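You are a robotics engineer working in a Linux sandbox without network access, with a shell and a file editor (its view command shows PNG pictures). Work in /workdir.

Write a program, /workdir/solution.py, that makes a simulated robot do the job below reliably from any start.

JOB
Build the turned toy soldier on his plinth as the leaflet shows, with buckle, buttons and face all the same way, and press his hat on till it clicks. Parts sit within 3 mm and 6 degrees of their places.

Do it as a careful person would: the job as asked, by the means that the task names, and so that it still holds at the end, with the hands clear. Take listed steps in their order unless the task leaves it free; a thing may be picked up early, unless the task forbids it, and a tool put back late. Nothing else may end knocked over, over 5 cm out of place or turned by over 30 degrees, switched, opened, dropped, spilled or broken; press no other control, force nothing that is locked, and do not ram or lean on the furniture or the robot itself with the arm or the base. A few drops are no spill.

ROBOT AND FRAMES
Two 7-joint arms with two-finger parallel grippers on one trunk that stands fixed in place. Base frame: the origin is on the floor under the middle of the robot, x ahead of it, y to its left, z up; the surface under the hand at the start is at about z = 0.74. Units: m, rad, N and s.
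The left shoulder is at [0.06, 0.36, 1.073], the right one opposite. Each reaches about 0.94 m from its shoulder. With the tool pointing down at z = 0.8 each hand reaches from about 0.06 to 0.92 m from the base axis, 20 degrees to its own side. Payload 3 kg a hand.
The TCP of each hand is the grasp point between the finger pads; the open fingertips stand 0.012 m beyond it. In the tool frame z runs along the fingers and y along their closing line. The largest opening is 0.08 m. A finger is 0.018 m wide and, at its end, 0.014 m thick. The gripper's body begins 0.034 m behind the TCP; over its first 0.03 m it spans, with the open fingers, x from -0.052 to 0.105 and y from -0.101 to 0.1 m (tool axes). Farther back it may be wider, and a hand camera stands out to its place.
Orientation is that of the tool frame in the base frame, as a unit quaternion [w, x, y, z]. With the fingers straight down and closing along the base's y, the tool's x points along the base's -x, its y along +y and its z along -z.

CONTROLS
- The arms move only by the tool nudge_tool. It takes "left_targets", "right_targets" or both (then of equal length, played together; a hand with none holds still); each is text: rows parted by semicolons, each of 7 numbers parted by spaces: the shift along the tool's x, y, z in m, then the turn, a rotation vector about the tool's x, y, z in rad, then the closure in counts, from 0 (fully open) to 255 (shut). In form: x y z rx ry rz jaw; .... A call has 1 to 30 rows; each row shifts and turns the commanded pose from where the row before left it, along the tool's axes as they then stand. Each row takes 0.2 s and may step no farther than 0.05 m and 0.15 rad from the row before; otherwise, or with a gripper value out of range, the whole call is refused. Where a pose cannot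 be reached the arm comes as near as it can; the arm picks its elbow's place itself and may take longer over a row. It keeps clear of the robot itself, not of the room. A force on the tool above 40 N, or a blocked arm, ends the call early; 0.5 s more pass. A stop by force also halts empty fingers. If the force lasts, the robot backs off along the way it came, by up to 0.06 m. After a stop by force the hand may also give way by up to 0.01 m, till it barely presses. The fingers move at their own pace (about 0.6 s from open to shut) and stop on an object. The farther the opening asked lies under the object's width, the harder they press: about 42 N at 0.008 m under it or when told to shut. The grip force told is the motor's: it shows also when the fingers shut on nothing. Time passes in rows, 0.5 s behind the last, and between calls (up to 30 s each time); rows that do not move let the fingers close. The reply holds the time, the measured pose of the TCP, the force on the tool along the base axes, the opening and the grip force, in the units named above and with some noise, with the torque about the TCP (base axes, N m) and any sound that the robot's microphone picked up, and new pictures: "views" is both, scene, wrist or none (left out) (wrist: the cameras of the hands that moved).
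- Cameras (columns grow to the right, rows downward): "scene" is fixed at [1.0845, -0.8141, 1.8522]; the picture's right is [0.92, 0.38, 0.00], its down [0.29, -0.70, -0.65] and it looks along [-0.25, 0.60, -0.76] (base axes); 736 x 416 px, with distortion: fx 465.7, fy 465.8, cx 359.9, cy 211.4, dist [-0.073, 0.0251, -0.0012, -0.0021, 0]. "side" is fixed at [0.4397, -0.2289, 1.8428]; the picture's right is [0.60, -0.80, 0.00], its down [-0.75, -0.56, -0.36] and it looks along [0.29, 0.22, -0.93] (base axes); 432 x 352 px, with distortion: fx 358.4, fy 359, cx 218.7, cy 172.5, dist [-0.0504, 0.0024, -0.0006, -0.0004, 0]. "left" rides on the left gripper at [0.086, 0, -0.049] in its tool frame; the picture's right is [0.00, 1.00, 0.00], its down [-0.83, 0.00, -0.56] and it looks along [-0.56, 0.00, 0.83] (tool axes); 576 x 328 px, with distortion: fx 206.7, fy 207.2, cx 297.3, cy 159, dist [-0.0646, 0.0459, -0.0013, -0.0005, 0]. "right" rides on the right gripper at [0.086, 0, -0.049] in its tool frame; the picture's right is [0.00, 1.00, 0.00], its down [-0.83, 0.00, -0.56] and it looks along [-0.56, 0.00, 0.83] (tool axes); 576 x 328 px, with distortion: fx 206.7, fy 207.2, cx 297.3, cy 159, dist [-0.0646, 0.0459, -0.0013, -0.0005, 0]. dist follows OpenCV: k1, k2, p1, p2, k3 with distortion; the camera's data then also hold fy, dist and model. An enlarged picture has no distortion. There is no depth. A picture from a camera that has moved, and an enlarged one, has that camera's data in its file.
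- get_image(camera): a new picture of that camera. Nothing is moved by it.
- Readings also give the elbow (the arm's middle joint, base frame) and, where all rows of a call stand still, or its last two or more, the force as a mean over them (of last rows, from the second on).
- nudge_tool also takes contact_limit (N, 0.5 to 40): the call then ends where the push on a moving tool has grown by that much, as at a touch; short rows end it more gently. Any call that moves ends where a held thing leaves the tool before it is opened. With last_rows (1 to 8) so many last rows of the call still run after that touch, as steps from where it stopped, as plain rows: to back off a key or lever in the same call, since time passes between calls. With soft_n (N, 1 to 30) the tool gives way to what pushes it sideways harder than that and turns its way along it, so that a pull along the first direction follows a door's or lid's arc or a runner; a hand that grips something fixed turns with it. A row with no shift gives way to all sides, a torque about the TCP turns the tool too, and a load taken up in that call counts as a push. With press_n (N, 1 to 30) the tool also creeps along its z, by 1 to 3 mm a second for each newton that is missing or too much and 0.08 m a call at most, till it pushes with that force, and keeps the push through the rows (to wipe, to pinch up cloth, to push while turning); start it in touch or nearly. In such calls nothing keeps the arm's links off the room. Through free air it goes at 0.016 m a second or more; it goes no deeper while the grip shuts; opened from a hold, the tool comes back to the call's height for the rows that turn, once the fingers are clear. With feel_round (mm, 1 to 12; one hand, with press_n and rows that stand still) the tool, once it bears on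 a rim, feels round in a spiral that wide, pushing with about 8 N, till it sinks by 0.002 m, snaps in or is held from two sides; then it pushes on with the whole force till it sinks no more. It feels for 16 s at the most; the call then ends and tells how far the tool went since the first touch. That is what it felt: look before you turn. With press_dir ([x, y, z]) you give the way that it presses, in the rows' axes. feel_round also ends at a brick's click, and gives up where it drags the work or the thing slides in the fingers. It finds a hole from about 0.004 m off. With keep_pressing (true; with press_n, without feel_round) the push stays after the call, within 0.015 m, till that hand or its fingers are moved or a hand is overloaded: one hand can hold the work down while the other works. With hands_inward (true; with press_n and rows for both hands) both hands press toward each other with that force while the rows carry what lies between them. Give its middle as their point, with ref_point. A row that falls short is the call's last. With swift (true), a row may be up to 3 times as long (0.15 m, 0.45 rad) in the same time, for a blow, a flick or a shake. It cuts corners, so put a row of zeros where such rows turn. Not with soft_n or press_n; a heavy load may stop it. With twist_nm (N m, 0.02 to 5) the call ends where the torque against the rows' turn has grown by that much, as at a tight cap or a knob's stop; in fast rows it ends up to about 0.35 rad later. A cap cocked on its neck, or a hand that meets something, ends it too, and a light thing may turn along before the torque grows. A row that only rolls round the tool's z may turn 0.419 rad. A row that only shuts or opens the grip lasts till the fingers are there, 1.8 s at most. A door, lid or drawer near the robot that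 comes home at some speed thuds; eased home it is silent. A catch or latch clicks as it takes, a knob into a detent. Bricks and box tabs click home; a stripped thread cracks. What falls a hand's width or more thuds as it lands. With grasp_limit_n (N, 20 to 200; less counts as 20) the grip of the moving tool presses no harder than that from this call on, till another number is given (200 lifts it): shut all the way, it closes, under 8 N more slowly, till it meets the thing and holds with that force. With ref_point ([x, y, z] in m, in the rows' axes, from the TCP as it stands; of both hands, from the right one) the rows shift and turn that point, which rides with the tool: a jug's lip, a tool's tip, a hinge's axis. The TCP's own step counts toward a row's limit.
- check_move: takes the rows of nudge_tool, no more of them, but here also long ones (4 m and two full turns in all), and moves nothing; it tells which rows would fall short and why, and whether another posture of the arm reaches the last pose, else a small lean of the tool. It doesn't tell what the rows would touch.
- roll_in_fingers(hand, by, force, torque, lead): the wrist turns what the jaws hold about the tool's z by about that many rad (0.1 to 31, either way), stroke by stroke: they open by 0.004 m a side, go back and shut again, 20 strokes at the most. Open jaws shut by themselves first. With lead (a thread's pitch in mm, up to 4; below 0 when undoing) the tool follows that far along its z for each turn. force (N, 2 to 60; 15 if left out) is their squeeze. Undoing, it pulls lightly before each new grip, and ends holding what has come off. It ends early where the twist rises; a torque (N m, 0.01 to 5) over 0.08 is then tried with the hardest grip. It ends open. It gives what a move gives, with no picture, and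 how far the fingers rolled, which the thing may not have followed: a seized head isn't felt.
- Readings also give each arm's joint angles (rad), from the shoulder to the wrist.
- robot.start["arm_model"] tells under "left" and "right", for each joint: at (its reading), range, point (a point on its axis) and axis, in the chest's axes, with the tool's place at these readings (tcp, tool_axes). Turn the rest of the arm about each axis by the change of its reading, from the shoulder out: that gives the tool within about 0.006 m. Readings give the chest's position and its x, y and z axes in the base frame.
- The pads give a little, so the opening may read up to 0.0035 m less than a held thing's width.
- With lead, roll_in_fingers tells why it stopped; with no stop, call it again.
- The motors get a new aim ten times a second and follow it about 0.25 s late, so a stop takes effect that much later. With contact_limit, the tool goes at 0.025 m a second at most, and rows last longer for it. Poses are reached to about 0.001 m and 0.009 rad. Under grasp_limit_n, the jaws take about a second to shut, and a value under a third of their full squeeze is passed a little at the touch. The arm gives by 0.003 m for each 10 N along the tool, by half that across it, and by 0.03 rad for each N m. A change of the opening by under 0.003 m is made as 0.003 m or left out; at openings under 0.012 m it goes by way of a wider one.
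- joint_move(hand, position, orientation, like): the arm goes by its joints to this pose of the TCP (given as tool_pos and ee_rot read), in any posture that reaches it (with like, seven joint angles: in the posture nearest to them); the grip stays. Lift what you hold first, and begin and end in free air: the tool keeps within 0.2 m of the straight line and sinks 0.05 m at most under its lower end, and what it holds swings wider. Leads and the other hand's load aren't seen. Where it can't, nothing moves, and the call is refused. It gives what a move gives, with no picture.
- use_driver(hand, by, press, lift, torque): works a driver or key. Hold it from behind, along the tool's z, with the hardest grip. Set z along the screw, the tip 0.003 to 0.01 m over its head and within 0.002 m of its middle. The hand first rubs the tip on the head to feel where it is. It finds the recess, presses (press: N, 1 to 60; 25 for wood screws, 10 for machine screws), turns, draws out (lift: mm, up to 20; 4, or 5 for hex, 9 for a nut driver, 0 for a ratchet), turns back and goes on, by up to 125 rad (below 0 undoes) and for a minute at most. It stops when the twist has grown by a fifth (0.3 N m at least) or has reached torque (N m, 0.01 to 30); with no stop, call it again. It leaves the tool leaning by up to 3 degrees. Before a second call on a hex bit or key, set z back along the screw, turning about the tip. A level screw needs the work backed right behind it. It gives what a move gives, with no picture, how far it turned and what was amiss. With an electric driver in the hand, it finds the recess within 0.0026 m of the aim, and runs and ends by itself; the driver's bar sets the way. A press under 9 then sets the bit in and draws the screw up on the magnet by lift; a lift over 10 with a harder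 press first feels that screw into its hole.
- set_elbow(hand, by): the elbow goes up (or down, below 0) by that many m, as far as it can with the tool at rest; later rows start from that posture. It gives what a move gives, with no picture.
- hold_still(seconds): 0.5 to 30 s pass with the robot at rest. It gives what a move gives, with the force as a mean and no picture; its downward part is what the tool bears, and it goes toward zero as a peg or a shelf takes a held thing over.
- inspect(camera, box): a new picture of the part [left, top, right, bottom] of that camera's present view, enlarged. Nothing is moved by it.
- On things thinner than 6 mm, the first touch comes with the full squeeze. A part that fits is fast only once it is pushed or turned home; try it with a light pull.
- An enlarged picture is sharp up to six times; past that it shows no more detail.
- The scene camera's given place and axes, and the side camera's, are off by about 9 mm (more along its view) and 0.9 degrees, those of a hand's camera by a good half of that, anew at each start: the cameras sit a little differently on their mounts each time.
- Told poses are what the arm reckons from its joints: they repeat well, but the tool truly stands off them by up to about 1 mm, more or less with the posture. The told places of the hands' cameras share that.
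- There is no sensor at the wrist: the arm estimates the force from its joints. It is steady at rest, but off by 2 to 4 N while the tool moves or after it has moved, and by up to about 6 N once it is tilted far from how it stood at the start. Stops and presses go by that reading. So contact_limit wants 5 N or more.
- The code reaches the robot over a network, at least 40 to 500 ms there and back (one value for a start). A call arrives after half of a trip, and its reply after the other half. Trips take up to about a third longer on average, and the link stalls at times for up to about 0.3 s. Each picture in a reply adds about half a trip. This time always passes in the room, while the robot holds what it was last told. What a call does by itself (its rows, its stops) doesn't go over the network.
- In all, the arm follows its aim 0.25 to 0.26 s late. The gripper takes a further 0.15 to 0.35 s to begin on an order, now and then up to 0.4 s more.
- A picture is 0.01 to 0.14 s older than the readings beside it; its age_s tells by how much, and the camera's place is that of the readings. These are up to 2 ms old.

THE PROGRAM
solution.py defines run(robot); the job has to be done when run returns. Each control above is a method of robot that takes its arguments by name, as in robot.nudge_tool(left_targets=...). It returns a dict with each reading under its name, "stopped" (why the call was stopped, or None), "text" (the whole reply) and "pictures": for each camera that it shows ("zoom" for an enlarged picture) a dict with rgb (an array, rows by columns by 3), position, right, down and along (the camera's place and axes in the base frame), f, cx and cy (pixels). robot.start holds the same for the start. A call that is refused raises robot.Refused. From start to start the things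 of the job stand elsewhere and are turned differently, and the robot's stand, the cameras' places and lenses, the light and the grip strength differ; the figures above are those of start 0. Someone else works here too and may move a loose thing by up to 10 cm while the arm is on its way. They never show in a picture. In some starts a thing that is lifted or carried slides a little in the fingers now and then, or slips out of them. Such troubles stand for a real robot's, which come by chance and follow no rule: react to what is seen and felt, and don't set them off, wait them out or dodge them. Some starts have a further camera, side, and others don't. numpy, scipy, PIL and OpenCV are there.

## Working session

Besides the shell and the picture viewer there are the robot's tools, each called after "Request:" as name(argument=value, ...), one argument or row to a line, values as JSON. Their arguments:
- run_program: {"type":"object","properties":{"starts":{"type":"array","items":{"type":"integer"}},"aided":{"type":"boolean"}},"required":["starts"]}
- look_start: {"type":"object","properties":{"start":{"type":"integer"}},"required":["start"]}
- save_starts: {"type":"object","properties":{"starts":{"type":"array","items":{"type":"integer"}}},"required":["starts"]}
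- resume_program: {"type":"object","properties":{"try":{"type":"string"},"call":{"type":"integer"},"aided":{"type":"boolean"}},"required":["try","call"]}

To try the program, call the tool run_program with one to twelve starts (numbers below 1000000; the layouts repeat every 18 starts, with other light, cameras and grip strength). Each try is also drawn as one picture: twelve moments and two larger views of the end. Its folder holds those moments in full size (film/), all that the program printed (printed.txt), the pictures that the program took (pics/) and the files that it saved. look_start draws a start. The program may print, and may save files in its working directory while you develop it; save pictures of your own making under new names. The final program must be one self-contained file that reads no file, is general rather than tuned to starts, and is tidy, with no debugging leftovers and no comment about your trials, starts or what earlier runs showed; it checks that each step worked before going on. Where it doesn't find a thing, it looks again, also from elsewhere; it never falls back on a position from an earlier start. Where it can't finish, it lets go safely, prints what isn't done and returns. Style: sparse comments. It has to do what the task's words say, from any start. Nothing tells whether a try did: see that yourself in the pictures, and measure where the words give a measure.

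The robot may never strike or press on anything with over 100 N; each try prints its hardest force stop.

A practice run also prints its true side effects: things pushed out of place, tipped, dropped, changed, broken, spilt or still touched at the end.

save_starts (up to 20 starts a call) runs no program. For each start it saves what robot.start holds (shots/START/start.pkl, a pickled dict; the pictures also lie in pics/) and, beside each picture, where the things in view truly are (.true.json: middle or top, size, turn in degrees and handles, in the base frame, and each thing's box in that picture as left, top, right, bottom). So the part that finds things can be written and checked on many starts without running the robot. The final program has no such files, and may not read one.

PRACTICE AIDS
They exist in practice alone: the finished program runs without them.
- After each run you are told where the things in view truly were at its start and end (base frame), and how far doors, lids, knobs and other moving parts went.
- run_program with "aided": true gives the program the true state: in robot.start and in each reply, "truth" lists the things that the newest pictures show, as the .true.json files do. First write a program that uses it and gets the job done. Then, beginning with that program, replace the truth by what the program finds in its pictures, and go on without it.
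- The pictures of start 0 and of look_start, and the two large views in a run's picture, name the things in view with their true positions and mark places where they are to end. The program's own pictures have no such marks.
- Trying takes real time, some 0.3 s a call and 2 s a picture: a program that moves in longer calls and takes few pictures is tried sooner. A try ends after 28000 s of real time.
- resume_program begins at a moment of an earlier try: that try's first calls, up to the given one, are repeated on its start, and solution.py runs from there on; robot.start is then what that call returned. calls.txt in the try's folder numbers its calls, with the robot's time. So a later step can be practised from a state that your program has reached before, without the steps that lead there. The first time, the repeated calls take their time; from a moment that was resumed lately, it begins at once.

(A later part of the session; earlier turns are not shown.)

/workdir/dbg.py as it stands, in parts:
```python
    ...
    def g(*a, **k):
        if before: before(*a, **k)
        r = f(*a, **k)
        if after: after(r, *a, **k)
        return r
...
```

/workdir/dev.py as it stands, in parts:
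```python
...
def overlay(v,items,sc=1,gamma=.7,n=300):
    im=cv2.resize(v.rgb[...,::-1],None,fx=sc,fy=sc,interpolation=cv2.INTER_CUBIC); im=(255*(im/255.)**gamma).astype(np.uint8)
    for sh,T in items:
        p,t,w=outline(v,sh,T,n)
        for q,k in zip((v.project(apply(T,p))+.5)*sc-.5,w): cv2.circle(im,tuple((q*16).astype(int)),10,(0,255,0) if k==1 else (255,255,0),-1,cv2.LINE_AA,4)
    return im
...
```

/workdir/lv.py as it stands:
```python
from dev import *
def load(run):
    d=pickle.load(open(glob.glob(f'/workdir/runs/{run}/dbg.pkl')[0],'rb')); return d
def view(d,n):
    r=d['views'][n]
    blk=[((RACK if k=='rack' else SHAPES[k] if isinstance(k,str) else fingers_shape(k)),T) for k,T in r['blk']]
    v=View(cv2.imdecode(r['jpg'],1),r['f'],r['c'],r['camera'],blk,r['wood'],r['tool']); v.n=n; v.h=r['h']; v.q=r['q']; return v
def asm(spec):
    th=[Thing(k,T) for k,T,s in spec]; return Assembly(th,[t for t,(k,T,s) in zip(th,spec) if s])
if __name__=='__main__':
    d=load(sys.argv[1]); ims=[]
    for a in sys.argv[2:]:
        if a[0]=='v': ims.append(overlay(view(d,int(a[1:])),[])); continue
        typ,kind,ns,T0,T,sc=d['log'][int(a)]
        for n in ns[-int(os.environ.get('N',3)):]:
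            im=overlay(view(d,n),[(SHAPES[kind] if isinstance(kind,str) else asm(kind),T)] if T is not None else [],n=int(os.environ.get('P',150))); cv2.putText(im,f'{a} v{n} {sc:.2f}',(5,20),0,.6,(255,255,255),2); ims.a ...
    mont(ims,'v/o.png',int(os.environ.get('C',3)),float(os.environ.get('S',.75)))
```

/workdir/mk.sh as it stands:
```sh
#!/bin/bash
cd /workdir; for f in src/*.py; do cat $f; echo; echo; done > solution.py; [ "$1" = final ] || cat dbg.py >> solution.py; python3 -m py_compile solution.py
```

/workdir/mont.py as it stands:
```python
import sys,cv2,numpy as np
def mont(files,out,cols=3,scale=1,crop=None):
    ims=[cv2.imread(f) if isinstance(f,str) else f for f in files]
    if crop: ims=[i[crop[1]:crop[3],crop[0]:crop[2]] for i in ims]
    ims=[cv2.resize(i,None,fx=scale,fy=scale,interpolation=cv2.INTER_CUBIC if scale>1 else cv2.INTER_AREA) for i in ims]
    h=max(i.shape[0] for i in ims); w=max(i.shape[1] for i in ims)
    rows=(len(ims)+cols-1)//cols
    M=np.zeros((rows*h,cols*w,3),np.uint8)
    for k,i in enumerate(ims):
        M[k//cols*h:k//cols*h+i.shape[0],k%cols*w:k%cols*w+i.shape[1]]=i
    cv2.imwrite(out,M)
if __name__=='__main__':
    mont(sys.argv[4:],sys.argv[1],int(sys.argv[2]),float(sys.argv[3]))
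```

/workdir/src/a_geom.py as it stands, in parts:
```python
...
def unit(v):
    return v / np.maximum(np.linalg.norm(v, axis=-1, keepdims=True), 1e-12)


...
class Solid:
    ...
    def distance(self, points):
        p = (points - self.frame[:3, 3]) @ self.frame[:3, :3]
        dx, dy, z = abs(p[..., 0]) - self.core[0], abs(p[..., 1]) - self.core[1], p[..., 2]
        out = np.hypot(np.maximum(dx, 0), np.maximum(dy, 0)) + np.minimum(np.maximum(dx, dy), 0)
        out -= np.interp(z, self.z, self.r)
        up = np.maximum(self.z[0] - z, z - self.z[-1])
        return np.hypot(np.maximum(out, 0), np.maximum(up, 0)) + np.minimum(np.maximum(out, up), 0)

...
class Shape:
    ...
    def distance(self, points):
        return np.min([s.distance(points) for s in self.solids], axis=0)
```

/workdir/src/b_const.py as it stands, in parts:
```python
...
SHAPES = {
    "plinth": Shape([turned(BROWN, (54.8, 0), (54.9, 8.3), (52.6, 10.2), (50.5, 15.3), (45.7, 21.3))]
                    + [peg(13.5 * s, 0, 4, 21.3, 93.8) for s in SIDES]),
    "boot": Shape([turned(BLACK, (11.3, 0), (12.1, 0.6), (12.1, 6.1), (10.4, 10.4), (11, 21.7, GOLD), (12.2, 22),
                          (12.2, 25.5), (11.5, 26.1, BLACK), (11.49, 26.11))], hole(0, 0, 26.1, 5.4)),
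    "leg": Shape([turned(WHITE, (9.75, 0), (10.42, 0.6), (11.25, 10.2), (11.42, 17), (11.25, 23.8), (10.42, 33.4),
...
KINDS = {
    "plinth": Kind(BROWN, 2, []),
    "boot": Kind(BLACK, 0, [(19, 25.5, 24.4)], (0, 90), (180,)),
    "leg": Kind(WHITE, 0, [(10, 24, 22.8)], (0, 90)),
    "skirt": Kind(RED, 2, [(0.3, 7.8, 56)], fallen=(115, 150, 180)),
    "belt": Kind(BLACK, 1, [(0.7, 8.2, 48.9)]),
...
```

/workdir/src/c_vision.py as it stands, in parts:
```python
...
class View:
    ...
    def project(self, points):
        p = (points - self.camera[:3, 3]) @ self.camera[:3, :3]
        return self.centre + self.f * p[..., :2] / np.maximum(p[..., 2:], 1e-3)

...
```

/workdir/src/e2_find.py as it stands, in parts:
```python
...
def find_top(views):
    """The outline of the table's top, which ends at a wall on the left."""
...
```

```bash
cd /workdir && cat > t4.py <<'E'
from lv import *
ims=[]
def add(run,*idx):
    d=load(run)
    for a in idx:
        if isinstance(a,str): im=overlay(view(d,int(a[1:])),[]); cv2.putText(im,f'{run} {a}',(5,20),0,.6,(255,255,255),2); ims.append(im); continue
        typ,kind,ns,T0,T,sc=d['log'][a]; n=ns[-1]
        im=overlay(view(d,n),[(SHAPES[kind] if isinstance(kind,str) else asm(kind),T)] if T is not None else [],n=200); cv2.putText(im,f'{run} {a} v{n} {sc:.2f}',(5,20),0,.6,(255,255,255),2); ims.append(im)
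if __name__=='__main__':
    for a in sys.argv[1:]:
        r,*i=a.split(','); add(r,*[x if x[0]=='v' else int(x) for x in i])
    mont(ims,'v/o.png',int(os.environ.get('C',3)),float(os.environ.get('S',.8)))
E
python3 t4.py 017_start8,240,241,242 017_start10,116,166,176,206,209 017_start6,39 017_start7,169,170
```

```text
(no output)
```

View /workdir/v/o.png

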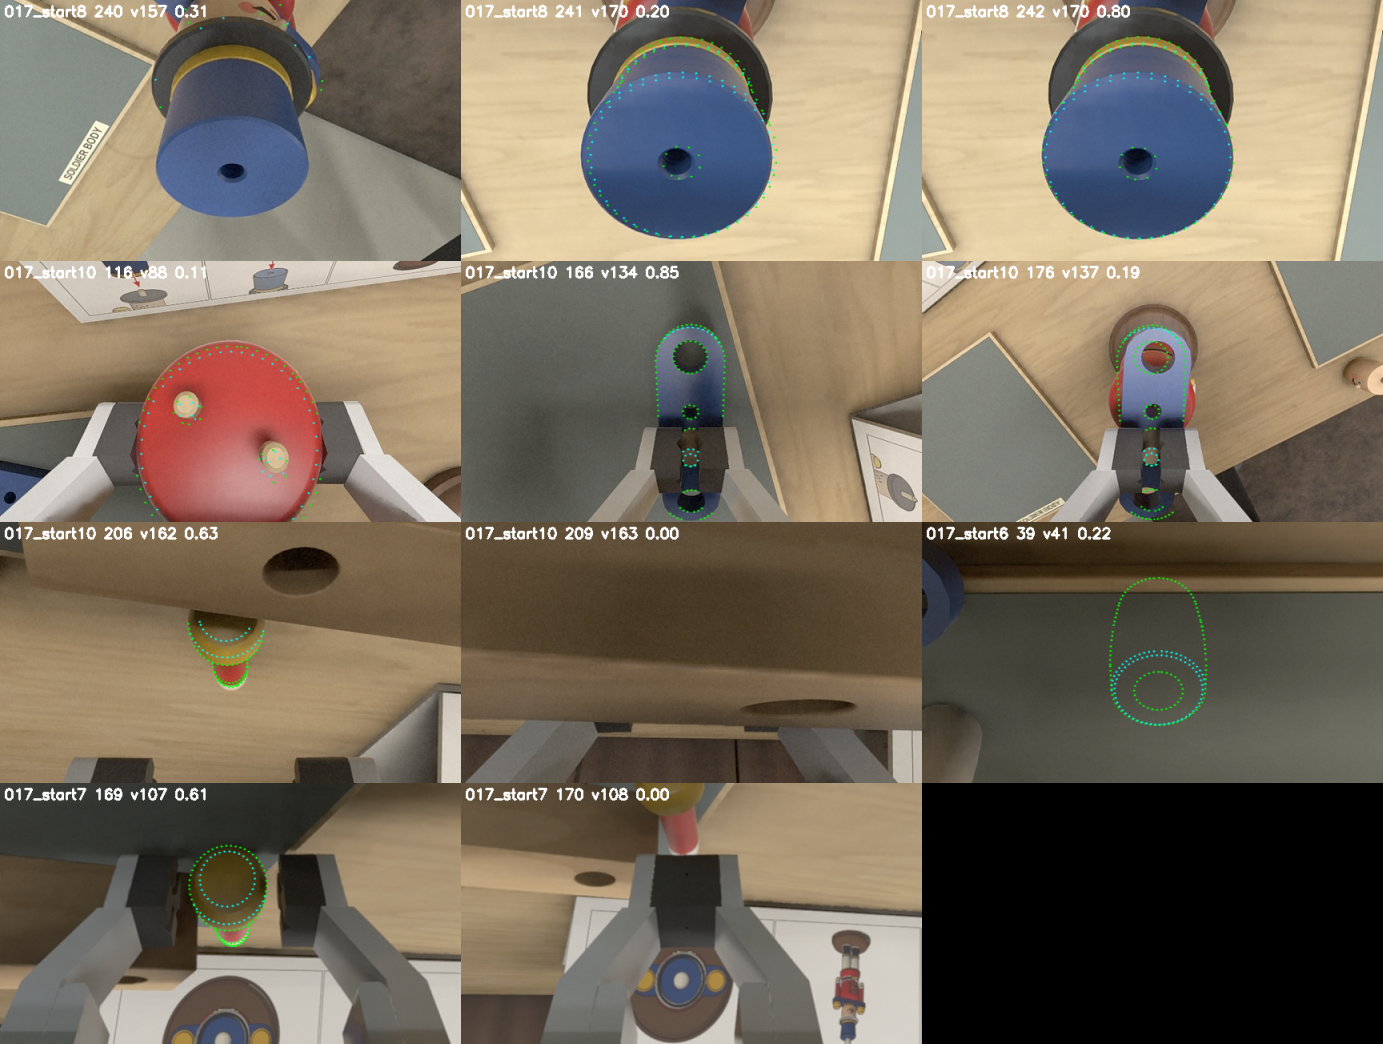

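```bash
cd /workdir && awk '$2+0>755 && $2+0<780' runs/017_start6/calls.txt | cut -c1-330 | head -12; head -3 runs/017_start6/calls.txt | cut -c1-200; sed -n 379,402p runs/017_start6/log.txt | cut -c1-200
```

```text
506 755.9 s joint_move
507 757.0 s hold_still
508 757.2 s inspect
509 757.4 s inspect
510 757.5 s inspect
511 757.7 s inspect
512 761.1 s joint_move
513 765.6 s joint_move
514 768.6 s joint_move
515 769.7 s hold_still
516 769.8 s inspect
517 774.1 s joint_move
1 1.1 s hold_still
2 2.2 s hold_still
3 4.8 s joint_move
 726.7   measure 159 arm [121] 0.75 d [ 0.  -0.  -0.1] r [ 0.   0.1 -0. ]
 726.7 ONWARD (np.float64(1.0567535452745112), array([ 652.4, -645.6,  748.4]))
 726.7 set_down
 732.5   glide {'step': 0.004, 'contact_limit': 8} tcp [ 593.3 -617.3  776.9] miss d [-0.4 -0.1 -0.1] r [-0.  -0.1 -0.1] F [ 2.2 -0.9 -1. ] w 19.4
 734.7   glide {'step': 0.0015, 'contact_limit': 6} tcp [ 593.5 -617.5  764.6] miss d [-0.2 -0.3 -0.4] r [-0.  -0.1 -0.1] F [ 1.7  0.6 -0.7] w 19.4
 734.7 let_go
 736.0   open 28 -> 27.4
 739.0 scan
 757.0 find_plinth
 757.0 take_stock
 757.0   wall 0.5760000000000013 
      leaflet 0.74 [1017.5  -79.8  864.4] tilt 1 
      head board 0.53 [ 749.9 -346.1  758. ] tilt 0 
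      body board 0.65 [741.8 202.3 744.3] tilt 0 
      plinth 1.00 [730.5 -80.6 786.1] tilt 0 
      hat 0.74 [ 757.4 -396.4  764.6] tilt 1 
      brim 0.77 [ 684.1 -437.   761.1] tilt 1 
      head 0.85 [ 689.5 -315.1  775.9] tilt 0 
      arm 0.40 [ 873.5 -246.4  757. ] tilt 85 
      plume 0.73 [ 708.6 -507.9  766. ] tilt 2 
      arm 1.00 [ 619.8 -630.3  751.2] tilt 85
 757.0 do_step arm
 757.0 study arm
 769.7   pin 160 arm [134] 0.76 [ 870.5 -247.1  757.5] tilt 85.6 yaw -176.7
```

```bash
cd /workdir && ls runs/017_start6/film; cat pt.py | head -30; python3 - <<'E'
from lv import *
d=load('017_start6')
for n in range(130,140):
    r=d['views'][n]; print(n,r['t'],r['h'],r['q'],r['tool'][:3,3],r['tool'][:3,2],r['tool'][:3,0])
E
sed -n 403,410p runs/017_start6/log.txt; sed -n 516,524p runs/017_start6/calls.txt
```

```text
00_0s.png
01_38s.png
02_110s.png
03_156s.png
04_225s.png
05_317s.png
06_395s.png
07_543s.png
08_756s.png
09_931s.png
10_1088s.png
11_1250s.png
from dev import *
class R0: pass
LAY={s%18:s for s in SURV}
def world(lay):
    rb=R0(); rb.start=pickle.load(open(f'shots/{lay}/start.pkl','rb'))
    room=Room(); tr=truth(lay)
    F=pickle.load(open(f'v/F{LAY[lay]}.pkl','rb'))
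    room.wall=WALL[lay]-.01; room.top=np.array([(.53,room.wall),(.53,room.wall-1.33),(1.04,room.wall-1.33),(1.04,room.wall)])
    for k,T,sc in F:
        th=Thing(k,T,sc,berth=.012 if k=='leaflet' else 0 if k in FLAT else .001)
        if k in KINDS:
            t=min([t for t in tr if t['kind']==k],key=lambda t:np.linalg.norm(th.middle-t['centre']))
            if t['tilt']==0: th.T=truepose(t)
            else:
                R=T[:3,:3]
                if t['tilt']<45:
                    b=min([b for b in F if b[0] in FLAT],key=lambda b:np.linalg.norm(b[1][:3,3]-T[:3,3]))
                    l=apply(inv(b[1]),t['centre']); d=np.zeros(3); i=abs(l[:2]).argmax(); d[i]=np.sign(l[i]); d=b[1][:3,:3]@d
                    R=rot(np.cross(UP,d)*t['tilt']*DEG)@rot_z(t['yaw']*DEG)
                else:
                    a=R[:,2].copy(); a[2]=0; a=unit(a)*np.sin(t['tilt']*DEG)+UP*np.cos(t['tilt']*DEG); R=swing(R[:,2],a)@R
                th.T=pose(np.array(t['centre'])-R@[0,0,t['size'][2]/2],R)
        room.things.append(th)
    return rb,room
WALL={19%18:.64,0:.69,4:.74,10:.54,24%18:.59,25%18:.64,26%18:.69,2:.64,3:.64,5:.64,11:.59,12:.74,13:.64,14:.64}
if __name__=='__main__':
  for lay in map(int,sys.argv[1:]):
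    rb,room=world(lay); H={h:Hand(rb,h,room) for h in('left','right')}
    pl=[t for t in room.things if t.kind=='plinth'][0]; pl.built=True; pl.berth=0
    if pl.T[0,1]<0: pl.T=pl.T@pose(R=rot_z(np.pi))
130 757.0 left [ 0.13  0.02 -0.08  2.01  0.    1.12  0.05] [0.61 0.33 1.08] [-0.01  0.   -1.  ] [-1.   -0.    0.01]
131 757.0 left [ 0.13  0.02 -0.08  2.01  0.    1.12  0.05] [0.61 0.33 1.08] [-0.01  0.   -1.  ] [-1.   -0.    0.01]
132 757.0 left [ 0.13  0.02 -0.08  2.01  0.    1.12  0.05] [0.61 0.33 1.08] [-0.01  0.   -1.  ] [-1.   -0.    0.01]
133 757.0 left [ 0.13  0.02 -0.08  2.01  0.    1.12  0.05] [0.61 0.33 1.08] [-0.01  0.   -1.  ] [-1.   -0.    0.01]
134 769.7 right [ 0.31  1.1  -0.13  0.96 -0.21  1.02  1.42] [ 0.85 -0.21  0.84] [ 0.15 -0.26 -0.95] [-0.47  0.83 -0.3 ]
135 780.6 right [0.32 0.37 0.07 1.54 0.02 1.35 0.38] [ 0.66 -0.11  1.07] [-0.13  0.   -0.99] [-0.99  0.    0.13]
136 780.6 right [0.32 0.37 0.07 1.54 0.02 1.35 0.38] [ 0.66 -0.11  1.07] [-0.13  0.   -0.99] [-0.99  0.    0.13]
137 784.2 right [ 0.01  0.22  0.04  1.75 -0.    1.3   0.05] [ 0.66 -0.33  1.07] [-0.13  0.   -0.99] [-0.99  0.    0.13]
138 784.2 right [ 0.01  0.22  0.04  1.75 -0.    1.3   0.05] [ 0.66 -0.33  1.07] [-0.13  0.   -0.99] [-0.99  0.    0.13]
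139 784.2 right [ 0.01  0.22  0.04  1.75 -0.    1.3   0.05] [ 0.66 -0.33  1.07] [-0.13  0.   -0.99] [-0.99  0.    0.13]
 776.1   STOP right stopped (right hand): the force on the tool passed its limit at 40 N (the readings are fro
 776.1 TROUBLE stopped (right hand): the force on the tool passed its limit at 40 N (the readings are from after the stop); the commanded pose is now the measured one
 776.1 regain
 776.1 free_hands
 777.2 scan
 795.7 find_plinth
 795.7 take_stock
 795.7   wall 0.5760000000000013 
516 769.8 s inspect
517 774.1 s joint_move
518 776.1 s joint_move
519 777.2 s hold_still
520 779.5 s joint_move
521 780.6 s hold_still
522 780.8 s inspect
523 780.9 s inspect
524 783.1 s joint_move
```

```bash
cd /workdir && cat > solution.py <<'E'
from PIL import Image
def run(robot):
    print(robot.start["text"])
    for c in ("scene", "right"):
        Image.fromarray(robot.get_image(camera=c)["pictures"][c]["rgb"]).save(c + "_stop.png")
    Image.fromarray(robot.inspect(camera="scene", box=[150, 60, 450, 330])["pictures"]["zoom"]["rgb"]).save("zoom_stop.png")
E
```

```text
(no output)
```

Request:
resume_program(
  try="017_start6",
  call=518,
)

```text
start 6: the program ran to its end; ended at 778 s after 3 calls; force stops 1, the hardest at 60 N; side effects: none; picture: runs/018_start6/film.png
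truly, at the start (base frame, m): dowelled plinth middle [0.73, -0.081, 0.787], turned 126.0 degrees; boot middle [0.577, 0.147, 0.751], turned 94.0 degrees; trouser leg middle [0.774, 0.28, 0.766], turned 35.0 degrees; boot middle [0.645, 0.356, 0.753], turned -74.0 degrees; trouser leg middle [0.859, 0.244, 0.766], turned 1.0 degrees; coat skirt middle [0.652, 0.083, 0.768], turned -60.0 degrees; belt middle [0.743, 0.359, 0.744], turned 114.0 degrees; buttoned chest middle [0.862, 0.057, 0.77], turned -111.0 degrees; shoulder yoke middle [0.869, 0.341, 0.758], turned 94.0 degrees; arm middle [0.785, -0.256, 0.758], turned -150.0 degrees; arm middle [0.873, -0.246, 0.758], turned -178.0 degrees; painted head middle [0.686, -0.314, 0.774], turned -88.0 degrees; hat brim middle [0.683, -0.437, 0.759], turned -86.0 degrees; plume middle [0.709, -0.511, 0.759], turned -72.0 degrees; tall hat middle [0.755, -0.395, 0.766], turned 136.0 degrees; soldier body board middle [0.74, 0.203, 0.744], turned -90.0 degrees
truly, at the end (base frame, m): dowelled plinth middle [0.73, -0.08, 0.787], turned 126.0 degrees; boot middle [0.738, -0.091, 0.775], turned -2.0 degrees; trouser leg middle [0.737, -0.091, 0.805], turned -17.0 degrees; boot middle [0.722, -0.069, 0.775], turned 117.0 degrees; trouser leg middle [0.722, -0.069, 0.805], turned -107.0 degrees; coat skirt middle [0.73, -0.08, 0.841], turned -54.0 degrees; belt middle [0.729, -0.08, 0.844], turned -54.0 degrees; buttoned chest middle [0.73, -0.08, 0.874], turned -54.0 degrees; shoulder yoke middle [0.73, -0.08, 0.902], turned 125.0 degrees; arm middle [0.619, -0.631, 0.749], turned -116.0 degrees; arm middle [0.87, -0.246, 0.758], turned -178.0 degrees; painted head middle [0.686, -0.314, 0.774], turned -88.0 degrees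; hat brim middle [0.683, -0.437, 0.759], turned -86.0 degrees; plume middle [0.709, -0.511, 0.759], turned -72.0 degrees; tall hat middle [0.755, -0.395, 0.766], turned 136.0 degrees
clock: 777.2
left_tool_pos: [0.37, 0.3402, 1.0724]
left_ee_rot: [-0.001, 0.0, 1.0, -0.002]
left_wrist_force: [0.3, 1.1, 1.4]
left_wrist_torque: [-0.01, 0.17, 0.02]
left_width: 0.0802
left_finger_force: 0.1
left_joint angles: [0.059, -0.775, 0.003, 2.754, 0.005, 1.164, 0.061]
left_elbow: [-0.1021, 0.3691, 1.3571]
right_tool_pos: [0.669, -0.8585, 0.9277]
right_ee_rot: [-0.211, -0.069, 0.893, -0.392]
right_wrist_force: [2.4, 9.2, 0.2]
right_wrist_torque: [-0.01, 0.23, -0.34]
right_width: 0.0775
right_finger_force: 0.1
right_joint angles: [-0.028, 1.115, -0.826, 1.192, -0.243, 0.972, -0.476]
right_elbow: [0.3661, -0.429, 1.162]
chest position: [0.0002, 0.0002, 1.0729]
chest axes: [[1.0, -0.0001, -0.0001], [0.0001, 1.0, -0.0003], [0.0001, 0.0003, 1.0]]
stops so far: 1, the hardest at 60 N
stopped (right hand): the force on the tool passed its limit at 60 N (the readings are from after the stop); the commanded pose is now the measured one
```

```bash
cd /workdir && ./mk.sh; python3 - <<'E'
from mont import mont
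import cv2,glob
ims=[cv2.imread(f'runs/018_start6/{n}_stop.png') for n in ('scene','right','zoom')]+[cv2.imread(f) for f in sorted(glob.glob('shots/6/pics/*side.png'))]
mont(ims,'v/o.png',2,1)
E
python3 - <<'E'
import json,glob
for s in range(18):
    import pickle
    st=pickle.load(open(f'/workdir/shots/{s}/start.pkl','rb'))
    print(s,{k:[round(x,2) for x in v['position']] for k,v in st['pictures'].items() if k in('scene','side')})
E
```

```text
0 {'scene': [np.float64(1.08), np.float64(-0.81), np.float64(1.85)], 'side': [np.float64(0.44), np.float64(-0.23), np.float64(1.84)]}
1 {'scene': [np.float64(0.6), np.float64(-0.76), np.float64(1.57)], 'side': [np.float64(0.08), np.float64(-1.12), np.float64(2.13)]}
2 {'scene': [np.float64(0.4), np.float64(0.49), np.float64(1.65)], 'side': [np.float64(0.8), np.float64(-0.88), np.float64(1.82)]}
3 {'scene': [np.float64(0.61), np.float64(-0.78), np.float64(1.49)], 'side': [np.float64(0.05), np.float64(-1.24), np.float64(1.94)]}
4 {'scene': [np.float64(1.1), np.float64(-0.88), np.float64(1.71)], 'side': [np.float64(0.21), np.float64(-1.07), np.float64(1.34)]}
5 {'scene': [np.float64(1.04), np.float64(-0.66), np.float64(1.49)], 'side': [np.float64(0.35), np.float64(0.52), np.float64(1.66)]}
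6 {'scene': [np.float64(0.54), np.float64(-0.84), np.float64(1.47)], 'side': [np.float64(1.12), np.float64(-0.7), np.float64(1.47)]}
7 {'scene': [np.float64(0.94), np.float64(-0.64), np.float64(1.57)], 'side': [np.float64(0.18), np.float64(-1.25), np.float64(1.95)]}
8 {'scene': [np.float64(0.98), np.float64(0.51), np.float64(1.69)], 'side': [np.float64(0.23), np.float64(-0.61), np.float64(1.97)]}
9 {'scene': [np.float64(1.02), np.float64(-0.57), np.float64(1.48)], 'side': [np.float64(0.49), np.float64(0.38), np.float64(1.77)]}
10 {'scene': [np.float64(1.0), np.float64(-0.77), np.float64(1.56)], 'side': [np.float64(0.46), np.float64(-0.2), np.float64(1.83)]}
11 {'scene': [np.float64(0.92), np.float64(0.45), np.float64(1.68)], 'side': [np.float64(0.14), np.float64(-1.05), np.float64(1.63)]}
12 {'scene': [np.float64(0.31), np.float64(-0.72), np.float64(1.95)], 'side': [np.float64(1.02), np.float64(-0.84), np.float64(1.82)]}
13 {'scene': [np.float64(1.01), np.float64(-0.58), np.float64(1.56)], 'side': [np.float64(0.48), np.float64(-0.08), np.float64(1.83)]}
14 {'scene': [np.float64(0.78), np.float64(-0.83), np.float64(1.97)], 'side': [np.float64(0.37), np.float64(0.51), np.float64(1.69)]}
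15 {'scene': [np.float64(1.08), np.float64(-0.54), np.float64(1.56)], 'side': [np.float64(-0.06), np.float64(-1.18), np.float64(1.86)]}
16 {'scene': [np.float64(0.91), np.float64(-0.86), np.float64(1.85)], 'side': [np.float64(0.1), np.float64(-1.04), np.float64(2.14)]}
17 {'scene': [np.float64(0.2), np.float64(-1.02), np.float64(1.67)], 'side': [np.float64(1.11), np.float64(-0.97), np.float64(1.67)]}
```

View /workdir/v/o.png

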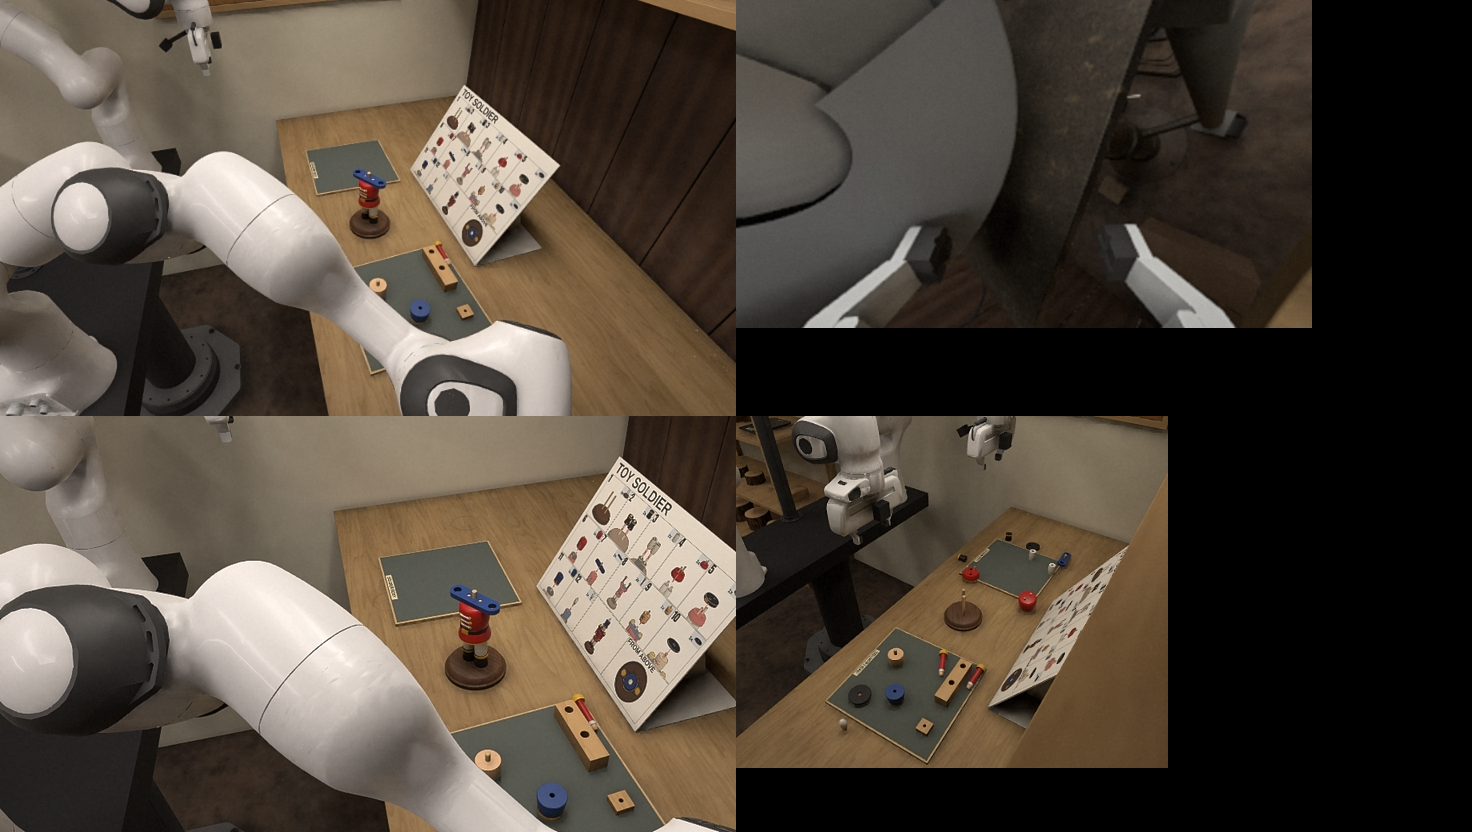

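```bash
cd /workdir && python3 - <<'E'
from lv import *
ims=[]
for run in ('017_start4','017_start6','017_start10','017_start1','016_start0','017_start9'):
    d=load(run); W=[view(d,n) for n in range(6,24) if d['views'][n]['f']<260]
    top=find_top(W); print(run,top[:,1].min().round(3),top[:,1].max().round(3),top[:,0].min().round(3))
    v=min(W,key=lambda v:v.camera[1,3]); im=overlay(v,[],gamma=.55)
    for dy,c in ((0,(0,255,0)),(-.08,(0,255,255))):
      for z in (.74,.9):
        p=v.project(np.array([[x,top[:,1].min()+dy,z] for x in np.arange(.3,1.1,.02)]))
        for q in p: cv2.circle(im,tuple(q.astype(int)),1,c,-1)
    ims.append(im)
ims+= [cv2.resize(cv2.imread(f'shots/{s}/pics/000_scene.png'),(576,328)) for s in (2,8,11)]
mont(ims,'v/o.png',3,.85)
E
```

```text
Traceback (most recent call last):
  File "<stdin>", line 5, in <module>
  File "/workdir/src/e2_find.py", line 29, in find_top
    wood = (chart(views, WOOD, grid) + chart(views, MAT, grid) > 0.6).astype(np.uint8)
            ~~~~~^^^^^^^^^^^^^^^^^^^
  File "/workdir/src/e2_find.py", line 16, in chart
    total += shown * pick_out(view.paints, paint, uv)
                              ^^^^^^^^^^^
  File "/workdir/src/c_vision.py", line 32, in paints
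    tints = self.tints() - self.wood
            ~~~~~~~~~~~~~^~~~~~~~~~~
TypeError: unsupported operand type(s) for -: 'float' and 'NoneType'
```

View /workdir/v/o.png

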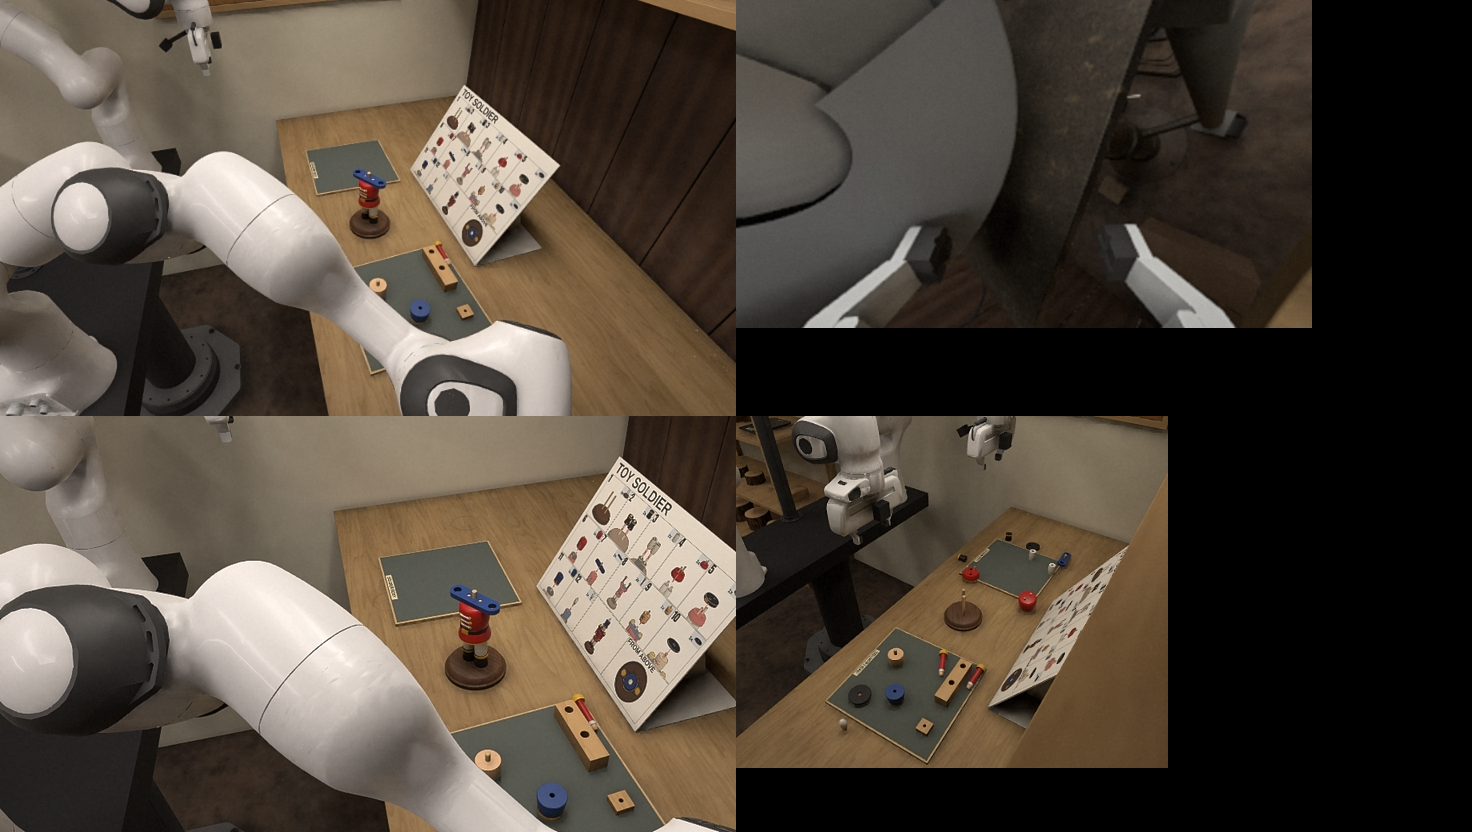

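```bash
cd /workdir && sed -i "s#blk,r\['wood'\],r\['tool'\])#blk,[u['wood'] for u in d['views'] if u['h']==r['h'] and u['wood'] is not None][0],r['tool'])#" lv.py && rm v/o.png && python3 - <<'E'
from lv import *
ims=[]
for run in ('017_start4','017_start6','017_start10','017_start1','016_start0','017_start9'):
    d=load(run); W=[view(d,n) for n in range(6,24) if d['views'][n]['f']<260]
    top=find_top(W); print(run,top[:,1].min().round(3),top[:,1].max().round(3),top[:,0].min().round(3))
    v=min(W,key=lambda v:v.camera[1,3]); im=overlay(v,[],gamma=.55)
    for dy,c in ((0,(0,255,0)),(-.08,(0,255,255))):
      for z in (.74,.9):
        p=v.project(np.array([[x,top[:,1].min()+dy,z] for x in np.arange(.3,1.1,.02)]))
        for q in p: cv2.circle(im,tuple(q.astype(int)),1,c,-1)
    ims.append(im)
ims+= [cv2.resize(cv2.imread(f'shots/{s}/pics/000_scene.png'),(576,328)) for s in (2,8,11)]
mont(ims,'v/o.png',3,.85)
E
```

```text
017_start4 -0.604 0.74 0.528
017_start6 -0.752 0.588 0.532
017_start10 -0.812 0.54 0.532
017_start1 -0.7 0.64 0.532
016_start0 -0.652 0.692 0.532
017_start9 -0.6 0.74 0.532
```

View /workdir/v/o.png

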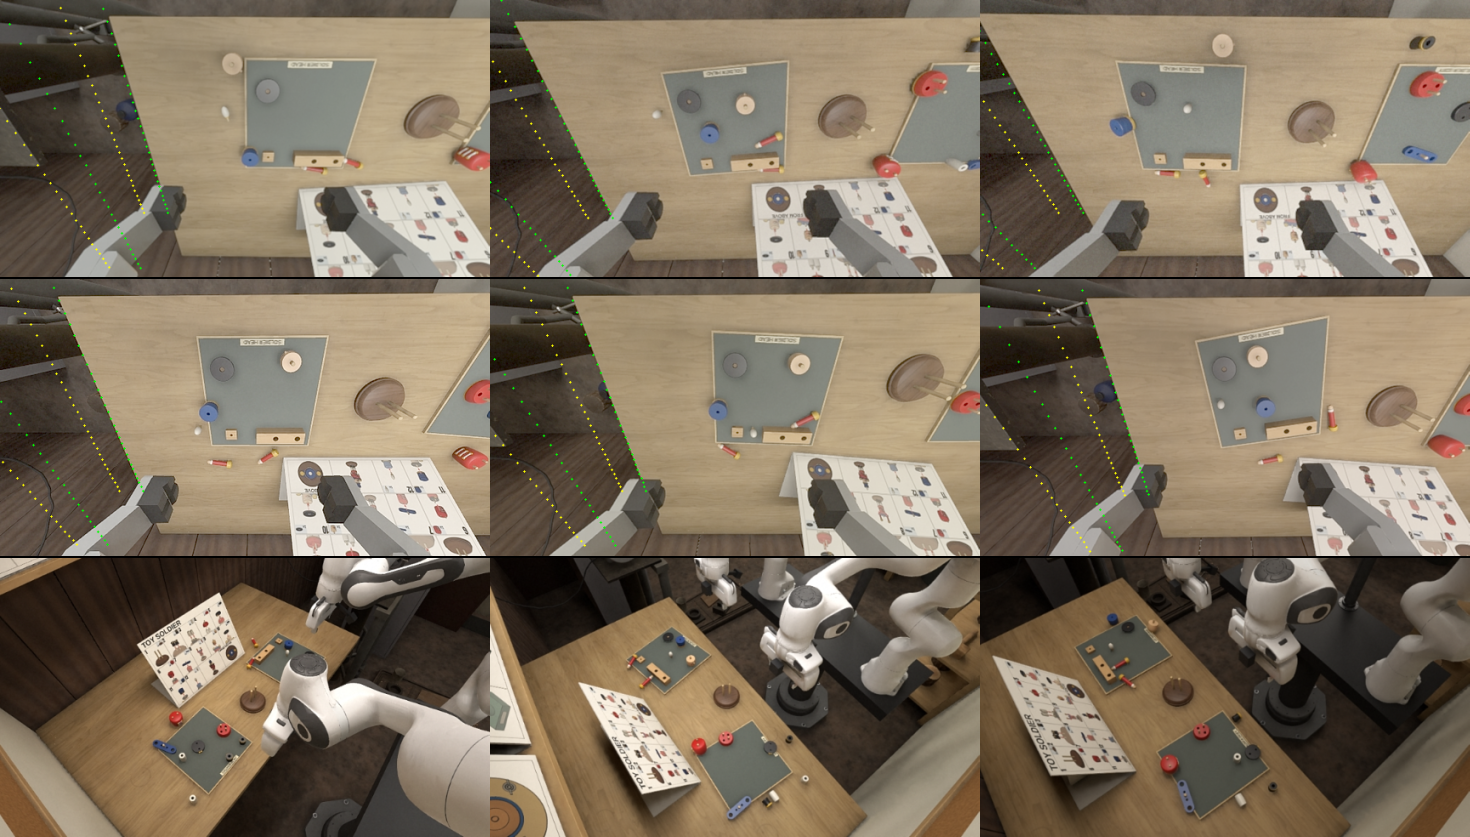

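```bash
cd /workdir && cat > t5.py <<'E'
from dev import *
from scipy.spatial import ConvexHull
rng=np.random.default_rng(0)
for k in list(KINDS)[1:]:
    sh=SHAPES[k]; P=sh.edges[:,:3]; g=rng.uniform(P.min(0),P.max(0),(200000,3)); com=g[sh.distance(g)<0].mean(0)
    H=P[ConvexHull(P).vertices]-com
    d=unit(rng.normal(size=(300,3)))   # down direction
    for it in range(1500):
        c=unit(d+rng.normal(size=d.shape)*.03*(1-it/1600)); better=(c@H.T).max(1)<(d@H.T).max(1); d[better]=c[better]
    t=np.round(np.degrees(np.arccos(-d[:,2]))/3)*3; u,n=np.unique(t,return_counts=True)
    base=P[P[:,2]<.001]; r=abs(base[:,:2]).max(0).min()
    print(k,'com',(com*1e3).round(1),'tip',round(np.degrees(np.arctan(r/com[2]))),{int(a):int(b/3) for a,b in zip(u,n)})
E
python3 t5.py
```

```text
boot com [-0.  -0.  12.9] tip 43 {0: 15, 90: 68, 180: 16}
leg com [-0.  0. 17.] tip 31 {0: 6, 90: 86, 180: 7}
skirt com [-0.  -0.   8.9] tip 72 {0: 34, 114: 10, 117: 1, 135: 53, 180: 0}
belt com [ 0.  -0.2  4.5] tip 80 {0: 44, 90: 16, 180: 39}
chest com [ 0.  -0.1 21.4] tip 48 {0: 14, 84: 52, 87: 11, 123: 1, 135: 0, 156: 19, 180: 0}
yoke com [-0.1 -0.   4.8] tip 71 {0: 37, 18: 0, 90: 23, 93: 0, 129: 37, 180: 1}
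arm com [ 0.  -0.  43.7] tip 3 {84: 98, 180: 1}
head com [-0.  -0.1 17.7] tip 44 {0: 15, 87: 52, 90: 12, 93: 3, 135: 17}
brim com [0.  0.  2.4] tip 85 {0: 50, 90: 3, 180: 46}
hat com [-0.  -0.  17.4] tip 48 {0: 17, 87: 60, 180: 22}
plume com [-0.  -0.  22.7] tip 7 {90: 99, 180: 0}
```

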